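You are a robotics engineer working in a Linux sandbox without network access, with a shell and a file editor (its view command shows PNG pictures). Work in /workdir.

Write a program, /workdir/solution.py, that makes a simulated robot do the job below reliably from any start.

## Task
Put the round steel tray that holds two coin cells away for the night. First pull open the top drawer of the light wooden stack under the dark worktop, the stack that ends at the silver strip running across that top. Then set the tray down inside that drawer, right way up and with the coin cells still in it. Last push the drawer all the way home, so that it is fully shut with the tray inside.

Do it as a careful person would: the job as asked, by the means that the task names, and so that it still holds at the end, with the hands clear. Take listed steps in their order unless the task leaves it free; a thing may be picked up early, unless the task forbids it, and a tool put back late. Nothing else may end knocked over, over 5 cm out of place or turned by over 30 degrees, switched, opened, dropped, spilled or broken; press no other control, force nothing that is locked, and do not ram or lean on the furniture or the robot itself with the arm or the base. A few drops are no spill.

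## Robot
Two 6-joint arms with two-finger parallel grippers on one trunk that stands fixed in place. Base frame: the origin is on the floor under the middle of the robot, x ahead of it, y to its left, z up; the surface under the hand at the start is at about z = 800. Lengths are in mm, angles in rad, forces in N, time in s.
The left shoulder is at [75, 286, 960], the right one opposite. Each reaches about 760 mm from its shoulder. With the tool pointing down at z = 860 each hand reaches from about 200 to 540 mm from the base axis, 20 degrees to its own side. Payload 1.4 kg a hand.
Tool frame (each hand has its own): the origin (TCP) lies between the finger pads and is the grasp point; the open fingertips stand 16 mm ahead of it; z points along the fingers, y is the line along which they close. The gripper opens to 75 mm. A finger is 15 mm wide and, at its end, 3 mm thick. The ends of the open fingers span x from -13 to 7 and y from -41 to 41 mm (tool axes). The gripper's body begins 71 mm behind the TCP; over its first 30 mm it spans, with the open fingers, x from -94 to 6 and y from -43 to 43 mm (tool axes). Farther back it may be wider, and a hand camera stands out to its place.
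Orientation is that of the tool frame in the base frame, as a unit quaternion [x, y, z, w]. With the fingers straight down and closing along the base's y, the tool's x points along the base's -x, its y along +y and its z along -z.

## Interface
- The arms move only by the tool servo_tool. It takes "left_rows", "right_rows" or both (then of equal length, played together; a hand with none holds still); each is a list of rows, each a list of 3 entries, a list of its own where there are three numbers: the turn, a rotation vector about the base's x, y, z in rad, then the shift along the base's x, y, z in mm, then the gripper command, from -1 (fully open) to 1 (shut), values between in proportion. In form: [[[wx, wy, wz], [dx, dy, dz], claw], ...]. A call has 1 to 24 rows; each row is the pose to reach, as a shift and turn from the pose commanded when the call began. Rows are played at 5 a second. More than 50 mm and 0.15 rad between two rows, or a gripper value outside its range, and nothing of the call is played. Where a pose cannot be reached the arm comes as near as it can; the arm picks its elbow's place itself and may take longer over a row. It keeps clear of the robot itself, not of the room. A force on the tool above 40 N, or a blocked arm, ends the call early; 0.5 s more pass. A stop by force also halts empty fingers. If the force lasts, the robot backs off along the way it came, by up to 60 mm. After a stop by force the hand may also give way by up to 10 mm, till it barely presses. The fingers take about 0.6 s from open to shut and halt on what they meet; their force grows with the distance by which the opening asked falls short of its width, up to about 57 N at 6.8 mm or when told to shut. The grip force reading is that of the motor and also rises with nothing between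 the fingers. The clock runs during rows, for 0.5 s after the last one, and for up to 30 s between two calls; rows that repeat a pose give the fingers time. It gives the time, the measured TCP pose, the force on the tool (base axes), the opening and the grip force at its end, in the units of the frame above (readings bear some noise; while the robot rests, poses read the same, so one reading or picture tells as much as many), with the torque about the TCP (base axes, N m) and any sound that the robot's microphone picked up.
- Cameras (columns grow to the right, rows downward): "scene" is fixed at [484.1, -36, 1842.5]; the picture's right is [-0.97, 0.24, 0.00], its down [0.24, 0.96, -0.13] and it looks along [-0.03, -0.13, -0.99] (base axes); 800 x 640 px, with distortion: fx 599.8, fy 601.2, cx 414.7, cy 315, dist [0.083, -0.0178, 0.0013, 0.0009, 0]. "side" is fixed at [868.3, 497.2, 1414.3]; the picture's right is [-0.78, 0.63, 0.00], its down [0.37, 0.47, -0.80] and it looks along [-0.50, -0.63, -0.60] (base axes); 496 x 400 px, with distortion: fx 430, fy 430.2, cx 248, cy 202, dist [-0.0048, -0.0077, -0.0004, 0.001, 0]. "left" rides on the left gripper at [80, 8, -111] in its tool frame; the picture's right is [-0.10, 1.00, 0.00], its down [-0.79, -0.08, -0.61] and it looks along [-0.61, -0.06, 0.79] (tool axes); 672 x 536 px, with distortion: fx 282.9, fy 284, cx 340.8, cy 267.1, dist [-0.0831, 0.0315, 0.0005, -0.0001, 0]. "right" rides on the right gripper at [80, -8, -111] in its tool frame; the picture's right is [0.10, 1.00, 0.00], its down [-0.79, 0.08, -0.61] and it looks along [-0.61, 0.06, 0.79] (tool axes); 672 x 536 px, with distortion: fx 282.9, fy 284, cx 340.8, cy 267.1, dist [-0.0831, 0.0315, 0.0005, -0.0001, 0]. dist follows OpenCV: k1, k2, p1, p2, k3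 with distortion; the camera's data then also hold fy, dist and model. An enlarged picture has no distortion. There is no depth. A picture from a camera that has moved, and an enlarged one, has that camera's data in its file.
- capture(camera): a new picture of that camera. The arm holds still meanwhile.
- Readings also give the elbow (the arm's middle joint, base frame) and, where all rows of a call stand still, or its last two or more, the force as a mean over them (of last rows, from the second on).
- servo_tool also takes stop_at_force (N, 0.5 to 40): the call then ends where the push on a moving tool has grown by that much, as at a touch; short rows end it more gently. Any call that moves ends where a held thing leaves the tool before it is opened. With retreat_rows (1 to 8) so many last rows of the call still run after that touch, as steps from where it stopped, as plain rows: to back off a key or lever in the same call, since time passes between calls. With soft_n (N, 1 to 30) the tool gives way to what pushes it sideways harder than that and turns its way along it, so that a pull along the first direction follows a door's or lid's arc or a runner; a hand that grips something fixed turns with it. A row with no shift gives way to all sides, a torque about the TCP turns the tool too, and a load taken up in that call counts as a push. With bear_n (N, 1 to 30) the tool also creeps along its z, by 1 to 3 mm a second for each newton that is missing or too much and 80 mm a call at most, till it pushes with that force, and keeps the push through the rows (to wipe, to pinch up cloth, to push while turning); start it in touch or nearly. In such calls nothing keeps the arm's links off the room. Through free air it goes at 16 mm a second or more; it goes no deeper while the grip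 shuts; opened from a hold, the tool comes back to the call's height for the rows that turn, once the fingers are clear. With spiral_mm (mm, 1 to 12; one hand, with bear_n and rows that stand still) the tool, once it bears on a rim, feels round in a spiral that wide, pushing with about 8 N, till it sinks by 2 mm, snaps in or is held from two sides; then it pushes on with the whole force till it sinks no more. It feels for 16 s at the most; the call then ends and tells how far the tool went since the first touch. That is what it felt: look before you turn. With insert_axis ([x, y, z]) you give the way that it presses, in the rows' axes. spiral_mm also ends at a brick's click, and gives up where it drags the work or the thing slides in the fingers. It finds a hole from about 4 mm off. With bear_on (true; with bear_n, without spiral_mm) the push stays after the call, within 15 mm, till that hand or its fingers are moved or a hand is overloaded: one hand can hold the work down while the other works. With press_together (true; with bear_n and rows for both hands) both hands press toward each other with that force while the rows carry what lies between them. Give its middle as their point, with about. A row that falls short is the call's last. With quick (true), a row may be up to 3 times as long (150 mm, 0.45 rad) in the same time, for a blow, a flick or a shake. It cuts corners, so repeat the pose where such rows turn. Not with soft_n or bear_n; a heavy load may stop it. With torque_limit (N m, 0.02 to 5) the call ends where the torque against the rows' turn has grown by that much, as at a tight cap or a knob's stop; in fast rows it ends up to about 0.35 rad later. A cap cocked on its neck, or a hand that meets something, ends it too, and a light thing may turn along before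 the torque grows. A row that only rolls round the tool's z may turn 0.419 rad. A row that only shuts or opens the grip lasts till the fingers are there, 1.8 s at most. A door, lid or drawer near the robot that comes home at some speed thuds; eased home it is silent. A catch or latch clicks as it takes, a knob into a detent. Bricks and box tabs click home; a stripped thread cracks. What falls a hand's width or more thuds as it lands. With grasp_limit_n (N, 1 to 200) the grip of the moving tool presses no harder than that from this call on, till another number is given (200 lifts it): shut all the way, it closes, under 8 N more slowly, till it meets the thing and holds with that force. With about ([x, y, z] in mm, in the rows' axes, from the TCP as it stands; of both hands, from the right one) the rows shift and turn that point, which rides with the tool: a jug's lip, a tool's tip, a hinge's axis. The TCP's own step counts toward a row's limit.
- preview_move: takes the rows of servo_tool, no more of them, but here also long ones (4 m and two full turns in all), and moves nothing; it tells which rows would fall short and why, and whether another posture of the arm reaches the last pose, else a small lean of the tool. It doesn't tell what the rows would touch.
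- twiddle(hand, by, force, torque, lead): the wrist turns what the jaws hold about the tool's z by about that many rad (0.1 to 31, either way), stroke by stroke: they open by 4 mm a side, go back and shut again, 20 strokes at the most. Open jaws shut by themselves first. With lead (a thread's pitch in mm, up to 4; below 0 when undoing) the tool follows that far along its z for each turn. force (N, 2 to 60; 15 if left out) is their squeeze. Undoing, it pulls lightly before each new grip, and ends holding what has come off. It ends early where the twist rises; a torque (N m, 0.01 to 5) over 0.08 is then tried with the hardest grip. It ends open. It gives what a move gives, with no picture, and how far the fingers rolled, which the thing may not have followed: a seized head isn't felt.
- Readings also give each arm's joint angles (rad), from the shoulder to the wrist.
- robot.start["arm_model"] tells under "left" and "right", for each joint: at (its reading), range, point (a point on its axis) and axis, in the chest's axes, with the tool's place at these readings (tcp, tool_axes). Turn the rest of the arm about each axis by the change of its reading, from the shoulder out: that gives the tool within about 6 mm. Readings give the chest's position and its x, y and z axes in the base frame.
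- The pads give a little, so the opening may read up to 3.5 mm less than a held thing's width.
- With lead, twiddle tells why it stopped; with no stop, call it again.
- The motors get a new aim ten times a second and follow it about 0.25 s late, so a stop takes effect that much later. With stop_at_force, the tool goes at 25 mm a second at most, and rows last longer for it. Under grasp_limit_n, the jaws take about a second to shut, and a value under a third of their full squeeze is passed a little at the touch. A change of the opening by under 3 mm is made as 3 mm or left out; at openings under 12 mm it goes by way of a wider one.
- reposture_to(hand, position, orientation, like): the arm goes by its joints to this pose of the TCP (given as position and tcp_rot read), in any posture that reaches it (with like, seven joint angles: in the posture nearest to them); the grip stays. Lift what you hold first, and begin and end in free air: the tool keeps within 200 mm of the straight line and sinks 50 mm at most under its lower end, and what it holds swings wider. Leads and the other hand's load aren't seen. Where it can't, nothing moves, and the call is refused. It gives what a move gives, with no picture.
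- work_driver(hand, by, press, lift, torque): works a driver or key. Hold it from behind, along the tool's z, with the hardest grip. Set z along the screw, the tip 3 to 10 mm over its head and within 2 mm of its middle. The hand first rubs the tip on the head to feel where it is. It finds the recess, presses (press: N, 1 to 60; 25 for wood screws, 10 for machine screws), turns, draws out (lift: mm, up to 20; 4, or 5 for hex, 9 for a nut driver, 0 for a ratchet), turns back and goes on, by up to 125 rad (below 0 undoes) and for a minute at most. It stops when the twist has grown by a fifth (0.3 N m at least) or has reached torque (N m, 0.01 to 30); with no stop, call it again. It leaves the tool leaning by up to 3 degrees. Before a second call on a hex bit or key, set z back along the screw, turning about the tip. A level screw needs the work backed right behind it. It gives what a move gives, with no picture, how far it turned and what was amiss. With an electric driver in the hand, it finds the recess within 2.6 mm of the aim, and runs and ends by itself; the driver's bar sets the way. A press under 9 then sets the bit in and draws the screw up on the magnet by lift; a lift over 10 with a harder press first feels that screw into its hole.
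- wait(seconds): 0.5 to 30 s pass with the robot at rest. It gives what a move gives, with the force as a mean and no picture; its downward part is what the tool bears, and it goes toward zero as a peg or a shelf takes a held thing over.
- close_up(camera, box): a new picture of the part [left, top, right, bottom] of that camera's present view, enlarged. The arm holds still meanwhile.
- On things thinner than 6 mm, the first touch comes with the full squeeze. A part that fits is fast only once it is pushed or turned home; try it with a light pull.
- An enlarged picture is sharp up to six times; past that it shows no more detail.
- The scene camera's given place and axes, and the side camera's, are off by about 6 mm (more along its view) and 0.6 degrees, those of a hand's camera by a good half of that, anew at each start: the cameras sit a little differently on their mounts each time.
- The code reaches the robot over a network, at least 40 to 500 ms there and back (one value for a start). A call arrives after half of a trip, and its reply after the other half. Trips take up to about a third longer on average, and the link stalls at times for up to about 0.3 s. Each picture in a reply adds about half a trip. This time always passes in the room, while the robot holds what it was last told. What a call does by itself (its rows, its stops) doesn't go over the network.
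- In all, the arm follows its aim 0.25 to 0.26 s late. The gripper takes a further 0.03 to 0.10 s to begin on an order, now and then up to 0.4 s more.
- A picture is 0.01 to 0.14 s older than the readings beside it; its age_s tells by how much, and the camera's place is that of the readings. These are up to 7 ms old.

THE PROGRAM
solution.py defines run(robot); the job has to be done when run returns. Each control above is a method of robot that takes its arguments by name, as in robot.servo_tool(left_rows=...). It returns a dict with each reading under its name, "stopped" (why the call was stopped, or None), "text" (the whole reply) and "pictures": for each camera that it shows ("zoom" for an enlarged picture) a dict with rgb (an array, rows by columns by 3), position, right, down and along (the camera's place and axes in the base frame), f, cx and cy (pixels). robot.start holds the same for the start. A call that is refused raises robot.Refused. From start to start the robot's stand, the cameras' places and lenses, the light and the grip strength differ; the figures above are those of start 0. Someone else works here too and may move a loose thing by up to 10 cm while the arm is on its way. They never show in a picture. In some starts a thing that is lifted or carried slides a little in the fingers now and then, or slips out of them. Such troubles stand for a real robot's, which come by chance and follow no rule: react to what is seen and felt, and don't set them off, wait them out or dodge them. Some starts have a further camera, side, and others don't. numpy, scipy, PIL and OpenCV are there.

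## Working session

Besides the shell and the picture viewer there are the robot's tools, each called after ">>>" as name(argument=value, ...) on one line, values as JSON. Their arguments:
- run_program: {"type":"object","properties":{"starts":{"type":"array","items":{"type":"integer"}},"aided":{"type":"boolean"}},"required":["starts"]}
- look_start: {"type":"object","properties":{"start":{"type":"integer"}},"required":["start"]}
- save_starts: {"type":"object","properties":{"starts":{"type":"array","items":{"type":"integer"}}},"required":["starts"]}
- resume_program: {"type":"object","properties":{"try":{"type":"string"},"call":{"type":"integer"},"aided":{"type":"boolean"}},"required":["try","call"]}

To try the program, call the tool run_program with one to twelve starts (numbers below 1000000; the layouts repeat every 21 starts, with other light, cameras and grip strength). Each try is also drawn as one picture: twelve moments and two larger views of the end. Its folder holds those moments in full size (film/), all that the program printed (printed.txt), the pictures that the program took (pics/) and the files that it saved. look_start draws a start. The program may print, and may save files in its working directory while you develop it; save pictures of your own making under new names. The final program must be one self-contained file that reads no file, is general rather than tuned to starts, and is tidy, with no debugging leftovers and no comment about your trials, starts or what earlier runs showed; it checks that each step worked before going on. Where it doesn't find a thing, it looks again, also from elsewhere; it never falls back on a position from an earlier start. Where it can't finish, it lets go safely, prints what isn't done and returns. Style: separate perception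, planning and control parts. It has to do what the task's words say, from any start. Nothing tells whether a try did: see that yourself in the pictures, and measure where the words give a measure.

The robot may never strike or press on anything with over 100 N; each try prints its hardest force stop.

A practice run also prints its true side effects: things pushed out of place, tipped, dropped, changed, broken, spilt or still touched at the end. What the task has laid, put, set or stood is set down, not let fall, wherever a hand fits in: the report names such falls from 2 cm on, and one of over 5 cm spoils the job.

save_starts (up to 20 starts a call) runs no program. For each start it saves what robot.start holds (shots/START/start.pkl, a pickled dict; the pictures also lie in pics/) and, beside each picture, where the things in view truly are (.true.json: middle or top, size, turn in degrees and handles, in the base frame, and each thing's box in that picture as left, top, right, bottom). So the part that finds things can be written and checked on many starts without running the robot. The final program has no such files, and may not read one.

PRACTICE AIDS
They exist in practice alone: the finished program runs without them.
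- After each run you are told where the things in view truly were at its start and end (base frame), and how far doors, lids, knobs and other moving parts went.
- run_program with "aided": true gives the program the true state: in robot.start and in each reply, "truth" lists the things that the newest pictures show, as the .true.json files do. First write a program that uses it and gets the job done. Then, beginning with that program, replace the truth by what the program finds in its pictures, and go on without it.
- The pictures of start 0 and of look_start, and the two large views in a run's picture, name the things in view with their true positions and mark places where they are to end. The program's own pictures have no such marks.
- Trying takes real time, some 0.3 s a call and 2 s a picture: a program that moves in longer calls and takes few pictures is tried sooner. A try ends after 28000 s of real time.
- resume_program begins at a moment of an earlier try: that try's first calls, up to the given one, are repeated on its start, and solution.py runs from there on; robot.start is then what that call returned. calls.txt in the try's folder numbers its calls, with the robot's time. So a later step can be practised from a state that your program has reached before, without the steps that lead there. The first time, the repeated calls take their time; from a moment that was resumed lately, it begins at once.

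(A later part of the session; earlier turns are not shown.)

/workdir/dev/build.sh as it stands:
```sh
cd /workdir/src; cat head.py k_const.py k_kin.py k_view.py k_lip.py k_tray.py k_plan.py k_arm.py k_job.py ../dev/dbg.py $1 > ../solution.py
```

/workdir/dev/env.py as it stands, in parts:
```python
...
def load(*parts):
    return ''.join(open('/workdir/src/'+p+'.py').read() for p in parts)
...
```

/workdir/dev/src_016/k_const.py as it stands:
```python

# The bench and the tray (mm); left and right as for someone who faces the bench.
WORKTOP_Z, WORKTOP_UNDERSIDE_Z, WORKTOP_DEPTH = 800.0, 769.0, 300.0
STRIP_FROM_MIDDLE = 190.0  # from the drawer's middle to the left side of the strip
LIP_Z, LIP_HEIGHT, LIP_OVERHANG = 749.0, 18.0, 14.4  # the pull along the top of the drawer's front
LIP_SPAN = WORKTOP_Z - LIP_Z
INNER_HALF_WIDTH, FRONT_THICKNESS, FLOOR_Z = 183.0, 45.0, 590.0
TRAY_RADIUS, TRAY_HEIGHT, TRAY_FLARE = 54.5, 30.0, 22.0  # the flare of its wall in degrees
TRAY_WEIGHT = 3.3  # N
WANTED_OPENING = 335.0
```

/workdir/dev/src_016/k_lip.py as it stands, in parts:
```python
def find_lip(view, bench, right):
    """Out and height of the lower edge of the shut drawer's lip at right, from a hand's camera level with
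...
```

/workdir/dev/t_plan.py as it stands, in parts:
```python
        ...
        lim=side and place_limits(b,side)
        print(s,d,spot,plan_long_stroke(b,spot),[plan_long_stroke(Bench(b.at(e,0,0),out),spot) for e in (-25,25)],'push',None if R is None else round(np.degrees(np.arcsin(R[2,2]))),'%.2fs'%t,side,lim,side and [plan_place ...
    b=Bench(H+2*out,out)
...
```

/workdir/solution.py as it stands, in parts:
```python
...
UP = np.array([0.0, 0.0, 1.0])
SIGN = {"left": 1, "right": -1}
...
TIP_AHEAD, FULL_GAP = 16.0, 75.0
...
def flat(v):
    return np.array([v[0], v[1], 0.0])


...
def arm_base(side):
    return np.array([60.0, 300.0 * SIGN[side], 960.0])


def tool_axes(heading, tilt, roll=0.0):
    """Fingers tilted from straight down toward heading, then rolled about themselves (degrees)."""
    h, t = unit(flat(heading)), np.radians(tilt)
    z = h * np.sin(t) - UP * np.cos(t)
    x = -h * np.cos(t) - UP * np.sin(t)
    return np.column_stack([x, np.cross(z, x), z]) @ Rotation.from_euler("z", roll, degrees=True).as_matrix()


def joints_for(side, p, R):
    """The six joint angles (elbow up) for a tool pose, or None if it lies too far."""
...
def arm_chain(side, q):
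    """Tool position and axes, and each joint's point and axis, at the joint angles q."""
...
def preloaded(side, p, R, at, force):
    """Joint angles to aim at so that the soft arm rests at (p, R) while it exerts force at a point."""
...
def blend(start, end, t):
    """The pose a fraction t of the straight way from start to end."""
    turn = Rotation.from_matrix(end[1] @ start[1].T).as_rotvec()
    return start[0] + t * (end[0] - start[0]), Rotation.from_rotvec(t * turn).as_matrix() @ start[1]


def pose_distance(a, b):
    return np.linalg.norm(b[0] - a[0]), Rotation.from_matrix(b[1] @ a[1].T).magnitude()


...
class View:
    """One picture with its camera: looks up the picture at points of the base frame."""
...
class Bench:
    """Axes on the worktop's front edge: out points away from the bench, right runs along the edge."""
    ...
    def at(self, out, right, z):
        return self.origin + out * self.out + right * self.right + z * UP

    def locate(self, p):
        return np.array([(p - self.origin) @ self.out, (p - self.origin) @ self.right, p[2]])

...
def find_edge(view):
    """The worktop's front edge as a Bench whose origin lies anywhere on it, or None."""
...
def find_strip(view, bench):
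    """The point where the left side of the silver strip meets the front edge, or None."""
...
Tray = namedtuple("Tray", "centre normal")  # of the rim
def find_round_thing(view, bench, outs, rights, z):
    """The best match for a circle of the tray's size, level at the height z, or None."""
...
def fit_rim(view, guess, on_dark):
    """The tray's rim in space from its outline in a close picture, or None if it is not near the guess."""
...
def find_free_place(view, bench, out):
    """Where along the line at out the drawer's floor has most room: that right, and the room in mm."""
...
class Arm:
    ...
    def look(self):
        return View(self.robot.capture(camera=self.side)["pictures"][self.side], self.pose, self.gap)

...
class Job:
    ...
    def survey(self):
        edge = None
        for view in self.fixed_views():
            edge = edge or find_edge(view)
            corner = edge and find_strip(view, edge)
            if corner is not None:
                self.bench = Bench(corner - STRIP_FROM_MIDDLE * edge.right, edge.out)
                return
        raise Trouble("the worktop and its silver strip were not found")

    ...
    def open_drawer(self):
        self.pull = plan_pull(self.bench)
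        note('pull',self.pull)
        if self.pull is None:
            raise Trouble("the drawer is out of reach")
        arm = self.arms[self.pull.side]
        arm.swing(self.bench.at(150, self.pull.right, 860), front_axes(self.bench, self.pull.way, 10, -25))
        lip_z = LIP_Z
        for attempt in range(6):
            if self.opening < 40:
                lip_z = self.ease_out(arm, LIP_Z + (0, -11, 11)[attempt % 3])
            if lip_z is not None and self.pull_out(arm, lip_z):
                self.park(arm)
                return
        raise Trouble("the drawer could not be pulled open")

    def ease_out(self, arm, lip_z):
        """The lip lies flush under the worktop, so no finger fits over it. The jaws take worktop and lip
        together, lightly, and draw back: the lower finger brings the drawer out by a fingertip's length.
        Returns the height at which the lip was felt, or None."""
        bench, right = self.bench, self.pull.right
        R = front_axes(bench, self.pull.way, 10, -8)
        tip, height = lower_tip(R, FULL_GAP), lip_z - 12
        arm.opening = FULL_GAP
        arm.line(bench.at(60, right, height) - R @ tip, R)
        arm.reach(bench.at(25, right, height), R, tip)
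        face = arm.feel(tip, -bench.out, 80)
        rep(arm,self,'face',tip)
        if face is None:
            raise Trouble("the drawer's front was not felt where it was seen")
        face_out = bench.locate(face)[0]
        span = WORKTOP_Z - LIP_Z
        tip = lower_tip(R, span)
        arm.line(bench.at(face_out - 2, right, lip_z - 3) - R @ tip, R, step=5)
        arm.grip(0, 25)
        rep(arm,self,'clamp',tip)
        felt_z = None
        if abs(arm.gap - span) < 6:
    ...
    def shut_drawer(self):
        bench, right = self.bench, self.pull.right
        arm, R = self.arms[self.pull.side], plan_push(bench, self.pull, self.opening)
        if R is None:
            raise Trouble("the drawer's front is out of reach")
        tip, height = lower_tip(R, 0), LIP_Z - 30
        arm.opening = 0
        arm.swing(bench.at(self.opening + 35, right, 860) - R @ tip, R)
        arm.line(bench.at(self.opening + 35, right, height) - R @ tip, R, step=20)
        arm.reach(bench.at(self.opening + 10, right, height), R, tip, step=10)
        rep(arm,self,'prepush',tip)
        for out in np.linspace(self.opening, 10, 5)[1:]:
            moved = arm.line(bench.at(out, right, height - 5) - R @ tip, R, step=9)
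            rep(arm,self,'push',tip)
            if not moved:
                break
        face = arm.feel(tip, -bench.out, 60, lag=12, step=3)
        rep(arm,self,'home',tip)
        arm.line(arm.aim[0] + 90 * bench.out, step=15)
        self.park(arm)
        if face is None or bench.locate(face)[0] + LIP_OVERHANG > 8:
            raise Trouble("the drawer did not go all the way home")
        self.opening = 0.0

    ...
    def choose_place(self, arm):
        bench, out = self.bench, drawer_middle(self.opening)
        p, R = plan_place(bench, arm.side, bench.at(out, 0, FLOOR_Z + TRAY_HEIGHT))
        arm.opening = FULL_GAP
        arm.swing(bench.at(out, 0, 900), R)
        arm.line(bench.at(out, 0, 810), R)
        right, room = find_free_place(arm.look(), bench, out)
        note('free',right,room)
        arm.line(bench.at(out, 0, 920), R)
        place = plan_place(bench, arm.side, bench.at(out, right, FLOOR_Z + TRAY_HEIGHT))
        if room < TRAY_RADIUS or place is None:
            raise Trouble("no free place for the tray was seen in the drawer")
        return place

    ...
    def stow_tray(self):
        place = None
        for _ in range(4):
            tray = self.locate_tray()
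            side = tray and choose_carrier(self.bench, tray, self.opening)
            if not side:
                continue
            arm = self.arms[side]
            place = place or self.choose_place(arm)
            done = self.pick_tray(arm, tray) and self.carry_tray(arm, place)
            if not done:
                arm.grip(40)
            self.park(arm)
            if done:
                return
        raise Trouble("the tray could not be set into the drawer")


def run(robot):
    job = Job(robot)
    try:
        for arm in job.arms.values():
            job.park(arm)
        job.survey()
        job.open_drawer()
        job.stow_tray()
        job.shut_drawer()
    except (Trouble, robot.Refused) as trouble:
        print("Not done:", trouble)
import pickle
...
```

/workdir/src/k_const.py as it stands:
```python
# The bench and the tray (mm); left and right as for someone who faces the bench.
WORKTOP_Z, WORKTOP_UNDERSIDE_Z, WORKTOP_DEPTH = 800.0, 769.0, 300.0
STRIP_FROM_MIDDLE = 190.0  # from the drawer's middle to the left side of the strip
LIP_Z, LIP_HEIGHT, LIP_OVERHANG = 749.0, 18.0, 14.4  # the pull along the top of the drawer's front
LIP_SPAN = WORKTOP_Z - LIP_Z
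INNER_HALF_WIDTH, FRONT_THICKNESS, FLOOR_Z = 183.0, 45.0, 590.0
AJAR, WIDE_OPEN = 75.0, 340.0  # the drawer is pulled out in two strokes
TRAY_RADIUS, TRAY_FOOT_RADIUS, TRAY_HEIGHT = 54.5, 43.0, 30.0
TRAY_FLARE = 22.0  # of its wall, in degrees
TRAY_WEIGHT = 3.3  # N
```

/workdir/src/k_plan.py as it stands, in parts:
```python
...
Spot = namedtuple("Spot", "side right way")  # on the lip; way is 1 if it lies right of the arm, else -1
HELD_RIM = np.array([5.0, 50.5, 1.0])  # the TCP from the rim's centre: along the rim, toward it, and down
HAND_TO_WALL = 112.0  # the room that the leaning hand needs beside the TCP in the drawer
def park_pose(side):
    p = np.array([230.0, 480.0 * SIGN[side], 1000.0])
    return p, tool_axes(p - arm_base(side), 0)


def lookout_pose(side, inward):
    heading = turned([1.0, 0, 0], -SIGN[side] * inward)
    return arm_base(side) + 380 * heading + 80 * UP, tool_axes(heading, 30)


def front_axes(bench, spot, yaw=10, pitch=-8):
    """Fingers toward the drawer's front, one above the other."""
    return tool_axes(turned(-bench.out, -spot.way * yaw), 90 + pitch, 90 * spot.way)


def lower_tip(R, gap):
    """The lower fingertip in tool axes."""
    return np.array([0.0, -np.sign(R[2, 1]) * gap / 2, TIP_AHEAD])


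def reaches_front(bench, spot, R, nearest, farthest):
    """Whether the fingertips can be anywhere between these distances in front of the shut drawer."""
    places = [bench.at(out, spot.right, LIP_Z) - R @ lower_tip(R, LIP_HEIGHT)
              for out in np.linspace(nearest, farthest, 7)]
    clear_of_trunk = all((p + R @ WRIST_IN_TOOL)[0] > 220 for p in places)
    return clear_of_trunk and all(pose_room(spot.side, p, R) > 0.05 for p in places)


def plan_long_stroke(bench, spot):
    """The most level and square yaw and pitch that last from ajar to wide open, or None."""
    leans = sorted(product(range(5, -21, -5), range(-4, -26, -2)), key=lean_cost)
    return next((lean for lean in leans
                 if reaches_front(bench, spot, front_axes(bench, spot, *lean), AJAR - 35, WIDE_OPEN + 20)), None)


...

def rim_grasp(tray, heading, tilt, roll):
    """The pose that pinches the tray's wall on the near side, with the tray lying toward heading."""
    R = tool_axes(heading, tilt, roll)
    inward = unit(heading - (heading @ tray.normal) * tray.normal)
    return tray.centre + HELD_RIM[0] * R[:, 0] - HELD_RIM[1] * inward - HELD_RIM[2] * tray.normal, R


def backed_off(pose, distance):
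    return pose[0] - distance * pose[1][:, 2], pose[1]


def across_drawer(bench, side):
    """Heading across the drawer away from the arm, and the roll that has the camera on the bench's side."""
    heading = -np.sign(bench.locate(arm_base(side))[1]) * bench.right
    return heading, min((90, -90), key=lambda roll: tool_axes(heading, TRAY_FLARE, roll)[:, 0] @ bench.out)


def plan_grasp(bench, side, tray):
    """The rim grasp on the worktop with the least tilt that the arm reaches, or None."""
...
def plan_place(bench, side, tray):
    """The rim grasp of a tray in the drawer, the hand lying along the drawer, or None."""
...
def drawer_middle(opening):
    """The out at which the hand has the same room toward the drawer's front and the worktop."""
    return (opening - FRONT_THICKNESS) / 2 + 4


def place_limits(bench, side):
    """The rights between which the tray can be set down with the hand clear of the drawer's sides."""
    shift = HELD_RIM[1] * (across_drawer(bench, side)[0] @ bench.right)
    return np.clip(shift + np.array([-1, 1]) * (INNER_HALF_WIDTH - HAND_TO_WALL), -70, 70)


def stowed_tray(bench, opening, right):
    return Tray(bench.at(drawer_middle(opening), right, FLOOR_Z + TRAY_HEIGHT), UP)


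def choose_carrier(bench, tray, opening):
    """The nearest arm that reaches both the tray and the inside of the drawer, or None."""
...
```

```bash
cd /workdir; python3 - <<'EOF'
p='/workdir/src/k_plan.py'; s=open(p).read()
i=s.index('def plan_long_stroke'); j=s.index('def rim_grasp')
s=s[:i]+'''def plan_strokes(bench, spot):
    """Two strokes that open the drawer, as neither wrist nor elbow allows one orientation all the way; or None."""
    near = front_axes(bench, spot)
    ajar = next((out for out in range(130, 30, -20) if reaches_front(bench, spot, near, -35, out + 15)), None)
    if ajar is None:
        return None
    for slant, yaw, pitch in sorted((0.6 * abs(yaw) - pitch, yaw, pitch)
                                    for yaw, pitch in product(range(5, -21, -5), range(-4, -26, -2))):
        far = front_axes(bench, spot, yaw, pitch)
        if reaches_front(bench, spot, far, ajar - 40, WIDE_OPEN + 20):
            return Strokes(slant, near, ajar, far)
    return None


def choose_spot(bench):
    """The arm and the spot on the lip that allow the most level and square pull, or None."""
    options = []
    for side, right in product(SIGN, range(-150, 151, 30)):
        spot = Spot(side, right, 1 if right > bench.locate(arm_base(side))[1] else -1)
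        strokes = plan_strokes(bench, spot)
        if strokes:
            options.append((strokes.slant + 0.01 * abs(right), spot))
    return min(options)[1] if options else None


def plan_push(bench, spot, opening):
    """The orientation with which the drawer can be pushed all the way, or None."""
    choices = (front_axes(bench, spot, yaw, pitch) for yaw, pitch in product((5, -5, -15), range(-12, -40, -3)))
    return next((R for R in choices if reaches_front(bench, spot, R, -25, opening + 30)), None)


'''+s[j:]
s=s.replace('HELD_RIM = np','Strokes = namedtuple("Strokes", "slant near ajar far")  # the orientation up to ajar, and from there on\nHELD_RIM = np',1)
open(p,'w').write(s)
p='/workdir/src/k_const.py'; s=open(p).read()
s=s.replace("AJAR, WIDE_OPEN = 75.0, 340.0  # the drawer is pulled out in two strokes","WIDE_OPEN = 340.0")
open(p,'w').write(s)
p='/workdir/dev/t_plan.py'; s=open(p).read()
s=s.replace("plan_long_stroke(b,spot),[plan_long_stroke(Bench(b.at(e,0,0),out),spot) for e in (-25,25)]","[(lambda k: k and (k.slant,k.ajar))(plan_strokes(Bench(b.at(e,0,0),out),spot)) for e in (0,-25,25)]")
open(p,'w').write(s)
EOF
python3 dev/t_plan.py | grep -v moved
cat > src/k_arm.py <<'EOF'
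# ---------------------------------------------------------------- control

class Trouble(Exception):
    """A step cannot be done."""


class Arm:
    """One arm. Keeps track of the commanded pose and turns absolute poses into rows."""

    def __init__(self, robot, side):
        self.robot, self.side, self.reading = robot, side, robot.start
        self.aim = self.sent = self.pose  # aim: where the tool is to rest; sent: that, allowing for the load
        self.load = None                  # a point in tool axes, and the force that the tool exerts there
        self.opening = self.gap

    @property
    def pose(self):
        return (np.array(self.reading[f"{self.side}_position"], float),
                Rotation.from_quat(self.reading[f"{self.side}_tcp_rot"]).as_matrix())

    @property
    def gap(self):
        return float(self.reading[f"{self.side}_finger_gap"])

    @property
    def force(self):
        return np.array(self.reading[f"{self.side}_contact_force"], float)

    def point(self, in_tool):
        p, R = self.pose
        return p + R @ in_tool

    def look(self):
        return View(self.robot.capture(camera=self.side)["pictures"][self.side], self.pose, self.gap)

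    def _play(self, poses, **options):
        claw = float(np.clip(1 - 2 * self.opening / FULL_GAP, -1, 1))
        for first in range(0, len(poses), 24):
            chunk, (p0, R0) = poses[first:first + 24], self.sent
            rows = [[Rotation.from_matrix(R @ R0.T).as_rotvec().tolist(), (p - p0).tolist(), claw] for p, R in chunk]
            self.reading = self.robot.servo_tool(**{f"{self.side}_rows": rows}, **options)
            if self.reading["stopped"]:
                self.aim = self.sent = self.pose
                return False
            self.sent = chunk[-1]
        return True

    def line(self, p, R=None, step=30.0):
        """Straight to a pose at step mm a row; False if the robot stopped on the way."""
        self.aim = goal = (p, self.aim[1] if R is None else R)
        if self.load is not None:
            q = preloaded(self.side, *goal, p + goal[1] @ self.load[0], self.load[1])
            goal = goal if q is None else arm_chain(self.side, q)[:2]
        distance, angle = pose_distance(self.sent, goal)
        count = max(1, int(np.ceil(max(distance / step, angle / min(0.13, step / 150)))))
        return self._play([blend(self.sent, goal, (i + 1) / count) for i in range(count)])

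    def shift(self, by, step=10.0):
        return self.line(self.aim[0] + by, step=step)

    def swing(self, p, R):
        """Through free air to a pose, evenly in the joints; False if the robot stopped on the way."""
        start, end = joints_for(self.side, *self.sent), joints_for(self.side, p, R)
        if start is None or end is None:
            return self.line(p, R)
        poses = [self.sent]
        fine = [arm_chain(self.side, start + t * (end - start))[:2] for t in np.linspace(0, 1, 120)]
        for pose, following in zip(fine, fine[1:] + [(p, R)]):
            distance, angle = pose_distance(poses[-1], following)
            if distance > 40 or angle > 0.13:
                poses.append(pose)
        self.aim = (p, R)
        return self._play(poses[1:] + [(p, R)])

    def park(self):
        self.load = None
        p, R = self.pose
        if p[2] < 880:
            self.line(flat(p) + 890 * UP, R)
        self.swing(*park_pose(self.side))

    def reach(self, p, R, in_tool=np.zeros(3), step=30.0):
        """Brings a point of the tool straight to p, then takes up the lag of the soft joints."""
        moved = self.line(p - R @ in_tool, R, step)
        for _ in range(2):
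            error = p - self.point(in_tool)
            if moved and 2 < np.linalg.norm(error) < 45:
                moved = self.shift(error)
        return moved

    def feel(self, in_tool, direction, distance, force, lag, step=3.0):
        """Creeps along direction till the resistance has grown by force or that point of the tool has
        fallen behind by lag. Returns where the point stands then, or None if nothing was met."""
        start, resistances = self.point(in_tool), []
        for travel in np.arange(step, distance + lag + step, step):
            gone = self.point(in_tool) - start
            drift = gone - (gone @ direction) * direction
            moved = self.shift(step * direction - 0.4 * np.clip(drift, -5, 5), step + 4)
            resistances.append(-self.force @ direction)
            behind = travel - (self.point(in_tool) - start) @ direction
            trace(self, travel, behind, resistances[-1], drift)
            if not moved or behind > lag or resistances[-1] > max(np.median(resistances), 0) + force:
                return self.point(in_tool)
        return None

    def grip(self, opening, force=200):
        self.opening = opening
        for _ in range(2):
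            before = self.gap
            self._play([self.sent] * 3, grasp_limit_n=force)
            if abs(self.gap - opening) < 1 or abs(self.gap - before) < 0.5:
                break


EOF
cat > src/k_job.py <<'EOF'
class Lookout:
    """Finds things from afar: with the fixed cameras, and failing that with the hands held high."""

    def __init__(self, robot, arms):
        self.robot, self.arms = robot, arms

    def fixed_view(self, name):
        return View(self.robot.capture(camera=name)["pictures"][name])

    def views(self):
        for name in ("scene", "side"):
            if name in self.robot.start["pictures"]:
                yield self.fixed_view(name)
        for inward, arm in product((25, -10), self.arms.values()):
            arm.opening = FULL_GAP
            arm.swing(*lookout_pose(arm.side, inward))
            view = arm.look()
            arm.park()
            yield view

    def find_bench(self):
        """The Bench with its origin over the middle of the drawer."""
        edge = None
        for view in self.views():
            edge = edge or find_edge(view)
            corner = edge and find_strip(view, edge)
            if corner is not None:
                return Bench(corner - STRIP_FROM_MIDDLE * edge.right, edge.out)
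        raise Trouble("the worktop and its silver strip were not found")

    def tray_candidates(self, bench):
        for view in self.views():
            tray = find_round_thing(view, bench, (-330, 0), (-450, 350), WORKTOP_Z + TRAY_HEIGHT)
            note('candidate', tray and bench.locate(tray.centre), DBG[-1])
            if tray:
                yield tray


class Drawer:
    """Opens and shuts the top drawer with one arm. Keeps the drawer's place as that arm reads it."""

    def __init__(self, arms, bench):
        self.spot = choose_spot(bench)
        if self.spot is None:
            raise Trouble("the drawer is out of reach")
        self.arm, self.strokes = arms[self.spot.side], plan_strokes(bench, self.spot)
        self.bench, self.lip_z, self.opening = bench, LIP_Z, 0.0
        note(self.spot, self.strokes.slant, self.strokes.ajar)

    def open(self):
        arm = self.arm
        arm.opening = FULL_GAP
        arm.swing(self.bench.at(150, self.spot.right, 860), front_axes(self.bench, self.spot, pitch=-25))
        for attempt in range(8):
            if self.opening < 25:
                self.sight_lip(lower=(0, 25, -20)[attempt % 3])
                if not self.ease_out():
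                    continue
                self.strokes = plan_strokes(self.bench, self.spot) or self.strokes
            if self.opening < self.strokes.ajar - 25 and not self.pull(self.strokes.near, self.strokes.ajar):
                continue
            if self.pull(self.strokes.far, WIDE_OPEN):
                arm.park()
                return
        raise Trouble("the drawer could not be pulled open")

    def place_tip(self, R, out, z, step=15.0):
        """Brings the lower fingertip to a place in front of the drawer; returns the tip in tool axes."""
        tip = lower_tip(R, self.arm.opening)
        self.arm.reach(self.bench.at(out, self.spot.right, z), R, tip, step)
        return tip

    def move_edge(self, out):
        self.bench = Bench(self.bench.at(out, 0, 0), self.bench.out)

    def sight_lip(self, lower):
        """Finds the lip with the hand's camera, since the arm's readings are too coarse to go by."""
        self.arm.opening = FULL_GAP
        for distance in (55, 30, 30):
            self.place_tip(self.strokes.near, self.opening + distance, self.lip_z - 40 - lower, step=30)
            lip = find_lip(self.arm.look(), self.bench, self.spot.right)
            rep(self.arm,self,'sight',lower_tip(self.strokes.near,FULL_GAP)); note('lip',lip)
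            if lip is None or abs(lip[0]) > 60:
                lower += 15
                continue
            change, lower = np.hypot(lip[0], lip[1] - self.lip_z), 0
            self.move_edge(lip[0] - self.opening)
            self.lip_z = lip[1]
            if distance < 40 and change < 6:
                break

    def ease_out(self):
        """The lip lies flush under the worktop, so no finger fits over it. The jaws take worktop and lip
        together, lightly, and draw back: the lower finger brings the drawer out by a fingertip's length."""
        arm, R, out = self.arm, self.strokes.near, self.bench.out
        self.place_tip(R, self.opening + 25, self.lip_z - 12)
        tip = lower_tip(R, FULL_GAP)
        arm.shift(-25 * out, 8)
        face = arm.feel(tip, -out, 45, force=8, lag=8)
        rep(arm,self,'face',tip)
        if face is None:
            raise Trouble("the drawer's front was not felt where it was seen")
        tip = lower_tip(R, LIP_SPAN)
        arm.line(flat(face) - out + (self.lip_z - 2) * UP - R @ tip, R, step=5)
        arm.grip(0, 25)
        rep(arm,self,'clamp',tip)
        clamped = abs(arm.gap - LIP_SPAN) < 6
        if clamped:
            start = arm.point(tip)
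            self.move_edge(self.bench.locate(start)[0] + LIP_OVERHANG - self.opening)
            self.lip_z = start[2]
            arm.load = (tip, 4 * out)
            for lead in (8, 12, 4, 4, 4, 4, 4, 4, 4):
                moved = arm.shift(lead * out, 2)
                drawn = (arm.point(tip) - start) @ out
                rep(arm,self,'draw',tip)
                if not moved or drawn > 17 or arm.gap < LIP_SPAN - 6:
                    break
            self.opening = max(self.opening, np.clip(drawn - 4, 0, LIP_OVERHANG))
            arm.load = None
            arm.line(arm.pose[0], R, step=4)
        arm.grip(FULL_GAP)
        arm.shift(-9 * UP, 5)
        arm.shift(35 * out)
        rep(arm,self,'eased',tip)
        return clamped

    def holds_lip(self):
        return abs(self.arm.gap - LIP_HEIGHT - 1) < 5

    def pull(self, R, target):
        """Pinches the lip and pulls the drawer out to target; True if it came."""
        arm, out = self.arm, self.bench.out
        arm.opening = LIP_HEIGHT + 22
        arm.line(self.bench.at(self.opening + 30, self.spot.right, self.lip_z - 11) - R @ lower_tip(R, arm.opening), R, 15)
        tip = self.place_tip(R, self.opening + 10, self.lip_z - 11)
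        arm.shift(-25 * out, 5)
        rep(arm,self,'in',tip)
        arm.grip(0)
        tip = lower_tip(R, LIP_HEIGHT)
        rep(arm,self,'pinch',tip)
        arm.load = (tip, 4 * out)
        moving = self.holds_lip()
        while moving and self.opening < target - 8:
            stroke, before = min(target - self.opening, 20 + self.opening / 2, 70), arm.point(tip)
            moving = arm.line(before + stroke * out - R @ tip, R, step=8) and self.holds_lip()
            if self.holds_lip():
                self.opening = self.bench.locate(arm.point(tip))[0] + LIP_OVERHANG / 2
                self.lip_z = arm.point(tip)[2]
            moving = moving and (arm.point(tip) - before) @ out > 0.2 * stroke
            rep(arm,self,'pull',tip)
        arm.load = None
        arm.line(arm.pose[0], R, step=5)
        arm.grip(LIP_HEIGHT + 26)
        arm.shift(25 * out + 2 * UP, 8)
        rep(arm,self,'let go',tip)
        return self.opening > target - 25

    def shut(self):
        arm, bench, right = self.arm, self.bench, self.spot.right
        R = plan_push(bench, self.spot, self.opening)
        if R is None:
            raise Trouble("the drawer's front is out of reach")
        tip, height = lower_tip(R, 0), self.lip_z - 40
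        arm.opening = 0
        arm.swing(bench.at(self.opening + 35, right, 860) - R @ tip, R)
        arm.line(bench.at(self.opening + 35, right, height) - R @ tip, R, step=20)
        self.place_tip(R, self.opening + 10, height)
        rep(arm,self,'prepush',tip)
        for _ in range(3):
            arm.line(bench.at(20, right, height) - R @ tip, R, step=9)
            rep(arm,self,'push',tip)
            face = arm.feel(tip, -bench.out, 60, force=12, lag=18)
            rep(arm,self,'home',tip)
            if face is not None:
                self.opening = max(bench.locate(face)[0] + LIP_OVERHANG, 0)
                if self.opening < 6:
                    break
        arm.shift(90 * bench.out, 15)
        arm.park()
        if self.opening >= 6:
            raise Trouble("the drawer did not go all the way home")


class Carrier:
    """Moves the tray from the worktop into the open drawer."""

    def __init__(self, arms, lookout, bench, opening):
        self.arms, self.lookout, self.bench, self.opening = arms, lookout, bench, opening
        self.arm = None

    def stow(self):
        for _ in range(4):
            for tray in self.lookout.tray_candidates(self.bench):
                side = choose_carrier(self.bench, tray, self.opening)
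                if side is None:
                    continue
                self.arm = self.arms[side]
                goal = self.choose_place()
                tray = self.approach(tray)
                if tray is None:
                    self.arm.park()
                    continue
                done = self.take(tray, plan_grasp(self.bench, side, tray)) and self.carry(tray, goal)
                if not done:
                    self.arm.grip(40)
                self.arm.park()
                if done:
                    return
                break
        raise Trouble("the tray could not be set into the drawer")

    def drawer_views(self):
        yield self.lookout.fixed_view("scene")
        p, R = plan_place(self.bench, self.arm.side, stowed_tray(self.bench, self.opening, 0))
        self.arm.opening = FULL_GAP
        self.arm.swing(flat(p) + 900 * UP, R)
        self.arm.line(flat(p) + 810 * UP)
        view = self.arm.look()
        self.arm.line(flat(p) + 920 * UP)
        yield view

    def choose_place(self):
        limits = place_limits(self.bench, self.arm.side)
        for view in self.drawer_views():
            right = find_free_place(view, self.bench, drawer_middle(self.opening), limits)
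            if right is not None:
                goal = stowed_tray(self.bench, self.opening, right)
                if plan_place(self.bench, self.arm.side, goal):
                    return goal
        raise Trouble("no free place for the tray was seen in the drawer")

    def sight(self, tray, spread, on_dark):
        """The tray near where it was thought to be, by the hand's camera, or None."""
        view, (out, right, z) = self.arm.look(), self.bench.locate(tray.centre)
        rough = find_round_thing(view, self.bench, (out - spread, out + spread), (right - spread, right + spread), z)
        score = DBG[-1]
        fine = rough and fit_rim(view, rough, on_dark)
        note('sight',rough and self.bench.locate(rough.centre),score,fine and (self.bench.locate(fine.centre),np.degrees(np.arccos(fine.normal[2])))); rep(self.arm,self,'sight')
        return fine or rough

    def approach(self, tray):
        """Brings the open hand close over the tray's rim, looking again on the way. Returns the tray or None."""
        self.arm.opening = 40
        for look, distance in enumerate((150, 60, 35, 60, 35, 60, 35)):
            grasp = plan_grasp(self.bench, self.arm.side, tray)
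            if grasp is None:
                return None
            if look == 0:
                self.arm.swing(*backed_off(grasp, distance))
            else:
                self.arm.reach(*backed_off(grasp, distance), step=20)
            before, tray = tray, self.sight(tray, 130, True)
            if tray is None:
                return None
            if distance < 40 and np.linalg.norm(tray.centre - before.centre) < 8:
                return tray
        return None

    def holds_tray(self):
        return 1.0 < self.arm.gap < 12

    def take(self, tray, grasp):
        arm = self.arm
        if grasp is None:
            return False
        arm.reach(*backed_off(grasp, 28), step=10)
        arm.shift(28 * grasp[1][:, 2], 7)
        rep(arm,self,'at rim')
        arm.grip(0)
        rep(arm,self,'closed')
        return self.holds_tray()

    def carry(self, tray, goal):
        arm, (p, R) = self.arm, self.arm.pose
        place = plan_place(self.bench, arm.side, goal)
        place = (place[0] + (tray.centre[2] - WORKTOP_Z - TRAY_HEIGHT) * UP, place[1])
        arm.load = (place[1].T @ (goal.centre - plan_place(self.bench, arm.side, goal)[0]), TRAY_WEIGHT * UP)
        level = tool_axes(flat(R[:, 2]), TRAY_FLARE, across_drawer(self.bench, arm.side)[1])
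        height = (tray.centre[2] + 35) * UP
        ok = arm.line(flat(p) + height, level, step=8); rep(arm,self,'lift'); held(self)
        ok = ok and arm.reach(flat(place[0]) + height, place[1], step=18); rep(arm,self,'over'); held(self)
        ok = ok and arm.reach(place[0] + 110 * UP, place[1], step=18); rep(arm,self,'down')
        ok = ok and arm.reach(place[0] + 25 * UP, place[1], step=12); rep(arm,self,'down'); held(self)
        if not ok or not self.holds_tray():
            note('LOST', arm.reading['text']); self.lookout.fixed_view('scene'); self.lookout.fixed_view('side')
            raise Trouble('lost')
        rest = arm.feel(np.zeros(3), -UP, 50, force=6, lag=12, step=4); rep(arm,self,'rest')
        arm.load = None
        arm.line(arm.pose[0] - 4 * UP, step=4); rep(arm,self,'unload')
        arm.grip(30); rep(arm,self,'open')
        arm.line(*backed_off((arm.pose[0], place[1]), 30), step=10); rep(arm,self,'away')
        arm.shift(70 * UP, 20)
        self.sight(Tray(goal.centre + (tray.centre[2] - WORKTOP_Z - TRAY_HEIGHT) * UP, UP), 60, False)
        return True


def run(robot):
    arms = {side: Arm(robot, side) for side in SIGN}
    lookout = Lookout(robot, arms)
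    try:
        for arm in arms.values():
            arm.park()
        bench = lookout.find_bench()
        drawer = Drawer(arms, bench)
        drawer.open()
        Carrier(arms, lookout, bench, drawer.opening).stow()
        drawer.shut()
    except (Trouble, robot.Refused) as trouble:
        print("Not done:", trouble)
EOF
cat > dev/dbg.py <<'EOF'
import pickle
np.set_printoptions(precision=1, suppress=True, linewidth=200)
DBG=[]; LOG=open('log.txt','w',buffering=1)
def things(r):
    t=r.get('truth') or []; return t['things'] if isinstance(t,dict) else t
def tr(r,name): return [x for x in things(r) if x['name']==name]
def note(*a): print('    #',*[str(x).replace('array','').replace('np.float64','') for x in a],file=LOG)
def trace(arm,travel,behind,res,drift): print('       feel %.0f behind %.1f res %.1f drift %.1f'%(travel,behind,res,np.linalg.norm(drift)),file=LOG)
def rep(arm,job,tag,tip=np.zeros(3)):
    b=job.bench; r=arm.reading; F=np.array(r[arm.side+'_contact_force'])
    print('%-7s %5.1f'%(tag,r['time_s']),'aim',b.locate(arm.aim[0]+arm.aim[1]@tip),'at',b.locate(arm.point(tip)),'F',np.array([F@b.out,F@b.right,F[2]]),'gap',arm.gap,'q3 %.2f'%r[arm.side+'_joint angles'][3],'op %.0f'%job.opening,
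      [x['now'] for x in tr(r,'left top drawer') if 'now' in x],[(b.locate(np.array(x['centre'])).round().astype(int).tolist(),x['tilt']) for x in tr(r,'steel parts dish') if not isinstance(job,Drawer)],r['stopped'] or '',r.get('sound') or '',file=LOG)
def held(c):
    arm=c.arm; p,R=arm.pose; toward=np.sign(R[2,1]); flare=np.radians(TRAY_FLARE)
    inward,normal=np.array([0,toward*np.cos(flare),np.sin(flare)]),np.array([0,toward*np.sin(flare),-np.cos(flare)])
    centre=HELD_RIM@np.array([[-1.0,0,0],inward,normal])
    t=fit_rim(arm.look(),Tray(p+R@centre,R@normal),p[2]>840 and c.bench.locate(p)[0]<0)
    note('held',t and ((t.centre-p)@R-centre,100*(t.normal@R-normal)))
_pl=Arm._play
def _play(self,poses,**o):
    ok=_pl(self,poses,**o)
    t=self.reading['text']
    if not ok or 'short' in t or 'sound' in t.lower() or 'heard' in t.lower():
        for f in (LOG,None): print('    !',self.side,self.reading['time_s'],(self.reading['stopped'] or '')[:90],'|',[l for l in t.split('\n') if 'short' in l or 'sound' in l.lower() or 'heard' in l.lower()],file=f)
    return ok
Arm._play=_play
EOF
sh dev/build.sh; python3 -c "import ast;ast.parse(open('solution.py').read())"
```

```text
0 -35 Spot(side='left', right=-90, way=-1) [(21.0, 130), None, (21.0, 110)] push -27 0.18s right [-70.   20.5] [True, True]
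0 -18 Spot(side='left', right=-150, way=-1) [(15.0, 130), None, (15.0, 110)] push -21 0.19s right [-70.   20.5] [True, True]
0 0 Spot(side='left', right=-150, way=-1) [(15.0, 130), None, (15.0, 90)] push -18 0.18s right [-70.   20.5] [True, True]
0 18 Spot(side='left', right=-150, way=-1) [(15.0, 110), (15.0, 130), (15.0, 90)] push -21 0.18s right [-70.   20.5] [True, True]
0 35 Spot(side='left', right=-150, way=-1) [(15.0, 90), (15.0, 110), (15.0, 70)] push -21 0.12s right [-70.   20.5] [True, True]
room 87.968994 15.0
1 -35 Spot(side='right', right=120, way=1) [(8.0, 130), None, (8.0, 130)] push -12 0.15s left [-20.5  70. ] [True, True]
1 -18 Spot(side='right', right=150, way=1) [(6.0, 130), None, (6.0, 130)] push -12 0.11s left [-20.5  70. ] [True, True]
1 0 Spot(side='right', right=150, way=1) [(6.0, 130), None, (6.0, 130)] push -12 0.08s left [-20.5  70. ] [True, True]
1 18 Spot(side='right', right=150, way=1) [(6.0, 130), (6.0, 130), (6.0, 130)] push -12 0.07s left [-20.5  70. ] [True, True]
1 35 Spot(side='right', right=150, way=1) [(6.0, 130), (6.0, 130), (6.0, 130)] push -12 0.05s left [-20.5  70. ] [True, True]
room 89.93799 7.0
2 -35 Spot(side='left', right=-150, way=-1) [(15.0, 110), (15.0, 130), (15.0, 90)] push -18 0.18s right [-70.   20.5] [True, True]
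2 -18 Spot(side='left', right=-150, way=-1) [(15.0, 90), (15.0, 110), (15.0, 70)] push -21 0.12s right [-70.   20.5] [True, True]
2 0 Spot(side='left', right=-150, way=-1) [(15.0, 70), (15.0, 90), (15.0, 50)] push -21 0.09s right [-70.   20.5] [True, True]
2 18 Spot(side='left', right=-150, way=-1) [(15.0, 50), (15.0, 90), None] push -18 0.07s right [-70.   20.5] [True, True]
2 35 None
room 87.15039 15.0
```

>>> run_program(starts=[0,1,2,3,4,5], aided=true)

```text
start 0: the program ran to its end; ended at 300 s after 220 calls; force stops 16, the hardest at 56 N; side effects: none; picture: runs/021_start0/film.png
truly, at the start (base frame, mm): left top drawer middle [687.0, -260.0, 635.0], slid to 0.0 (shut 0.0, open 360.0); steel parts dish middle [707.0, -212.0, 815.0], turned -135.0 degrees; cooling fan middle [370.0, -826.0, 814.0], turned to -0.0 degrees (shut 0.0, open 360.0); usb board middle [516.0, -762.0, 803.0], turned 84.0 degrees
truly, at the end (base frame, mm): left top drawer middle [461.0, -35.0, 635.0], slid to 318.4 (shut 0.0, open 360.0); steel parts dish middle [452.0, -31.0, 605.0], turned -93.0 degrees; left top drawer top [504.0, -78.0, 590.0], turned -135.0 degrees; cooling fan middle [370.0, -826.0, 814.0], turned to -0.0 degrees (shut 0.0, open 360.0)
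truly, parts that move: left top drawer slides from 0 (shut) to 360 (open) mm: 0 at the start, 0 to 318.5 on the way, 318.4 at the end; cooling fan turns from 0 (shut) to 360 (open) degrees: -0 at the start, -0 to -0 on the way, -0 at the end; far left top drawer slides from 0 (shut) to 360 (open) mm: 0 at the start, 0 to 0 on the way, 0 at the end; left second drawer slides from 0 (shut) to 360 (open) mm: 0 at the start, 0 to 0 on the way, 0 at the end; old laptop lid turns from 0 (shut) to 130 (open) degrees: -0 at the start, -0 to -0 on the way, -0 at the end
    ! left 24.0 stopped in row 1 (left hand): the force on the tool passed its limit at 40 N (the readings | []
    ! left 71.3  | ['heard: thud']
    ! left 106.9 stopped in row 6 (left hand): the force on the tool passed its limit at 45 N (the readings | []
    ! left 110.7 stopped in row 3 (left hand): the force on the tool passed its limit at 43 N (the readings | []
    ! left 111.7 stopped in row 2 (left hand): the force on the tool passed its limit at 56 N (the readings | []
    ! left 114.0 stopped in row 2 (left hand): the force on the tool passed its limit at 47 N (the readings | []
    ! left 115.5 stopped in row 2 (left hand): the force on the tool passed its limit at 44 N (the readings | []
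    ! left 117.0 stopped in row 3 (left hand): the force on the tool passed its limit at 47 N (the readings | []
    ! left 118.5 stopped in row 4 (left hand): the force on the tool passed its limit at 40 N (the readings | []
    ! left 123.0 stopped in row 1 (left hand): the force on the tool passed its limit at 40 N (the readings | []
    ! left 134.8 stopped in row 3 (left hand): the force on the tool passed its limit at 52 N (the readings | []
    ! left 135.8 stopped in row 2 (left hand): the force on the tool passed its limit at 49 N (the readings | []
    ! left 137.5 stopped in row 2 (left hand): the force on the tool passed its limit at 45 N (the readings | []
    ! left 138.9 stopped in row 2 (left hand): the force on the tool passed its limit at 46 N (the readings | []
    ! left 140.4 stopped in row 3 (left hand): the force on the tool passed its limit at 43 N (the readings | []
    ! left 141.8 stopped in row 4 (left hand): the force on the tool passed its limit at 40 N (the readings | []
    ! left 203.0 stopped in row 6 (left hand): the force on the tool passed its limit at 40 N (the readings | []
Not done: the drawer's front is out of reach

start 1: the program ran to its end; ended at 195 s after 175 calls; force stops 0; side effects: none; picture: runs/021_start1/film.png
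truly, at the start (base frame, mm): left top drawer middle [720.0, 156.0, 635.0], slid to 0.0 (shut 0.0, open 360.0); steel parts dish middle [672.0, 177.0, 815.0], turned -45.0 degrees; 480 GB drive middle [498.0, 654.0, 805.0], turned -41.0 degrees; 8 GB memory module middle [417.0, 728.0, 803.0], turned -51.0 degrees; far left top drawer middle [390.0, 486.0, 635.0], slid to 0.0 (shut 0.0, open 360.0); antistatic pad middle [523.0, 679.0, 801.0], turned -45.0 degrees; used 120 GB drive middle [587.0, 580.0, 805.0], turned 41.0 degrees; laptop battery pack middle [557.0, 741.0, 811.0], turned -43.0 degrees
truly, at the end (base frame, mm): left top drawer middle [720.0, 156.0, 635.0], slid to -0.0 (shut 0.0, open 360.0); steel parts dish middle [672.0, 177.0, 815.0], turned -45.0 degrees; coin cell middle [682.0, 166.0, 816.0], turned -45.0 degrees; coin cell middle [661.0, 188.0, 816.0], turned -45.0 degrees; 8 GB memory module middle [417.0, 728.0, 803.0], turned -51.0 degrees; 480 GB drive middle [498.0, 654.0, 805.0], turned -41.0 degrees; nylon spudger middle [804.0, 267.0, 802.0], turned -44.0 degrees; far left top drawer middle [390.0, 486.0, 635.0], slid to 0.0 (shut 0.0, open 360.0); antistatic pad middle [523.0, 679.0, 801.0], turned -45.0 degrees; used 120 GB drive middle [587.0, 580.0, 805.0], turned 41.0 degrees; dust brush middle [820.0, 290.0, 808.0], turned -41.0 degrees; left second drawer middle [717.0, 154.0, 408.0], slid to 0.0 (shut 0.0, open 360.0)
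truly, parts that move: left top drawer slides from 0 (shut) to 360 (open) mm: 0 at the start, 0 to 0 on the way, -0 at the end; far left top drawer slides from 0 (shut) to 360 (open) mm: 0 at the start, 0 to 0 on the way, 0 at the end; left second drawer slides from 0 (shut) to 360 (open) mm: 0 at the start, 0 to 0 on the way, 0 at the end
Not done: the drawer could not be pulled open

start 2: the program ran to its end; ended at 283 s after 196 calls; force stops 0; side effects: none; picture: runs/021_start2/film.png
truly, at the start (base frame, mm): left top drawer middle [651.0, -225.0, 635.0], slid to 0.0 (shut 0.0, open 360.0); steel parts dish middle [672.0, -177.0, 815.0], turned -135.0 degrees; cooling fan middle [335.0, -791.0, 814.0], turned to -0.0 degrees (shut 0.0, open 360.0); usb board middle [480.0, -727.0, 803.0], turned 84.0 degrees; clock battery middle [434.0, -806.0, 819.0], turned -130.0 degrees; clock battery lead middle [425.0, -835.0, 818.0]; opened laptop middle [288.0, -897.0, 814.0], turned -130.0 degrees
truly, at the end (base frame, mm): left top drawer middle [548.0, -122.0, 635.0], slid to 145.4 (shut 0.0, open 360.0); steel parts dish middle [541.0, -124.0, 605.0], turned -99.0 degrees; cooling fan middle [335.0, -791.0, 814.0], turned to -0.0 degrees (shut 0.0, open 360.0); usb board middle [480.0, -727.0, 803.0], turned 84.0 degrees; clock battery middle [434.0, -806.0, 819.0], turned -130.0 degrees; opened laptop middle [288.0, -897.0, 814.0], turned -130.0 degrees
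truly, parts that move: left top drawer slides from 0 (shut) to 360 (open) mm: 0 at the start, 0 to 343.6 on the way, 145.4 at the end; cooling fan turns from 0 (shut) to 360 (open) degrees: -0 at the start, -0 to -0 on the way, -0 at the end; far left top drawer slides from 0 (shut) to 360 (open) mm: 0 at the start, 0 to 0 on the way, 0 at the end; left second drawer slides from 0 (shut) to 360 (open) mm: 0 at the start, 0 to 0 on the way, 0 at the end; old laptop lid turns from 0 (shut) to 130 (open) degrees: -0 at the start, -0 to -0 on the way, -0 at the end
Not done: the drawer did not go all the way home

start 3: the program ran to its end; ended at 191 s after 131 calls; force stops 1, the hardest at 40 N; side effects: none; picture: runs/021_start3/film.png
truly, at the start (base frame, mm): left top drawer middle [687.0, -260.0, 635.0], slid to 0.0 (shut 0.0, open 360.0); steel parts dish middle [707.0, -212.0, 815.0], turned -135.0 degrees; coin cell middle [697.0, -223.0, 816.0], turned -135.0 degrees
truly, at the end (base frame, mm): left top drawer middle [687.0, -260.0, 635.0], slid to -0.0 (shut 0.0, open 360.0); steel parts dish middle [676.0, -278.0, 605.0], turned -102.0 degrees; cooling fan middle [370.0, -826.0, 814.0], turned to -0.0 degrees (shut 0.0, open 360.0); usb board middle [515.0, -762.0, 803.0], turned 84.0 degrees
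truly, parts that move: left top drawer slides from 0 (shut) to 360 (open) mm: 0 at the start, 0 to 340 on the way, -0 at the end; cooling fan turns from 0 (shut) to 360 (open) degrees: -0 at the start, -0 to -0 on the way, -0 at the end; far left top drawer slides from 0 (shut) to 360 (open) mm: 0 at the start, 0 to 0 on the way, 0 at the end; left second drawer slides from 0 (shut) to 360 (open) mm: 0 at the start, 0 to 0 on the way, 0 at the end; old laptop lid turns from 0 (shut) to 130 (open) degrees: -0 at the start, -0 to -0 on the way, -0 at the end
    ! left 27.2 stopped in row 1 (left hand): the force on the tool passed its limit at 40 N (the readings | []

start 4: the program ran to its end; ended at 194 s after 135 calls; force stops 0; side effects: none; picture: runs/021_start4/film.png
truly, at the start (base frame, mm): left top drawer middle [720.0, 156.0, 635.0], slid to 0.0 (shut 0.0, open 360.0); steel parts dish middle [672.0, 177.0, 815.0], turned -45.0 degrees; 480 GB drive middle [498.0, 654.0, 805.0], turned -41.0 degrees; 8 GB memory module middle [417.0, 728.0, 803.0], turned -51.0 degrees; far left top drawer middle [390.0, 486.0, 635.0], slid to 0.0 (shut 0.0, open 360.0); antistatic pad middle [523.0, 679.0, 801.0], turned -45.0 degrees; used 120 GB drive middle [587.0, 580.0, 805.0], turned 41.0 degrees; laptop battery pack middle [557.0, 741.0, 811.0], turned -43.0 degrees
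truly, at the end (base frame, mm): left top drawer middle [720.0, 156.0, 635.0], slid to -0.0 (shut 0.0, open 360.0); steel parts dish middle [762.0, 164.0, 605.0], turned -80.0 degrees; far left top drawer middle [390.0, 486.0, 635.0], slid to 0.0 (shut 0.0, open 360.0); antistatic pad middle [523.0, 679.0, 801.0], turned -45.0 degrees
truly, parts that move: left top drawer slides from 0 (shut) to 360 (open) mm: 0 at the start, 0 to 344.1 on the way, -0 at the end; far left top drawer slides from 0 (shut) to 360 (open) mm: 0 at the start, 0 to 0 on the way, 0 at the end; left second drawer slides from 0 (shut) to 360 (open) mm: 0 at the start, 0 to 0 on the way, 0 at the end

start 5: the program ran to its end; ended at 185 s after 130 calls; force stops 0; side effects: none; picture: runs/021_start5/film.png
truly, at the start (base frame, mm): left top drawer middle [651.0, -225.0, 635.0], slid to 0.0 (shut 0.0, open 360.0); steel parts dish middle [672.0, -177.0, 815.0], turned -135.0 degrees; coin cell middle [661.0, -187.0, 816.0], turned -135.0 degrees; coin cell middle [682.0, -166.0, 816.0], turned -135.0 degrees
truly, at the end (base frame, mm): left top drawer middle [651.0, -225.0, 635.0], slid to -0.0 (shut 0.0, open 360.0); steel parts dish middle [647.0, -235.0, 605.0], turned -103.0 degrees; cooling fan middle [335.0, -791.0, 814.0], turned to -0.0 degrees (shut 0.0, open 360.0); usb board middle [480.0, -727.0, 803.0], turned 84.0 degrees; clock battery middle [433.0, -806.0, 819.0], turned -130.0 degrees; opened laptop middle [288.0, -897.0, 814.0], turned -130.0 degrees
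truly, parts that move: left top drawer slides from 0 (shut) to 360 (open) mm: 0 at the start, 0 to 343.7 on the way, -0 at the end; cooling fan turns from 0 (shut) to 360 (open) degrees: -0 at the start, -0 to -0 on the way, -0 at the end; far left top drawer slides from 0 (shut) to 360 (open) mm: 0 at the start, 0 to 0 on the way, 0 at the end; left second drawer slides from 0 (shut) to 360 (open) mm: 0 at the start, 0 to 0 on the way, 0 at the end; old laptop lid turns from 0 (shut) to 130 (open) degrees: -0 at the start, -0 to -0 on the way, -0 at the end
    ! left 86.2  | ["left hand out of reach, approached as far as the arm can: row 1 (row 1: the arm can't take that pose from this posture; short by 0.0 mm and 0.087 rad)"]
```

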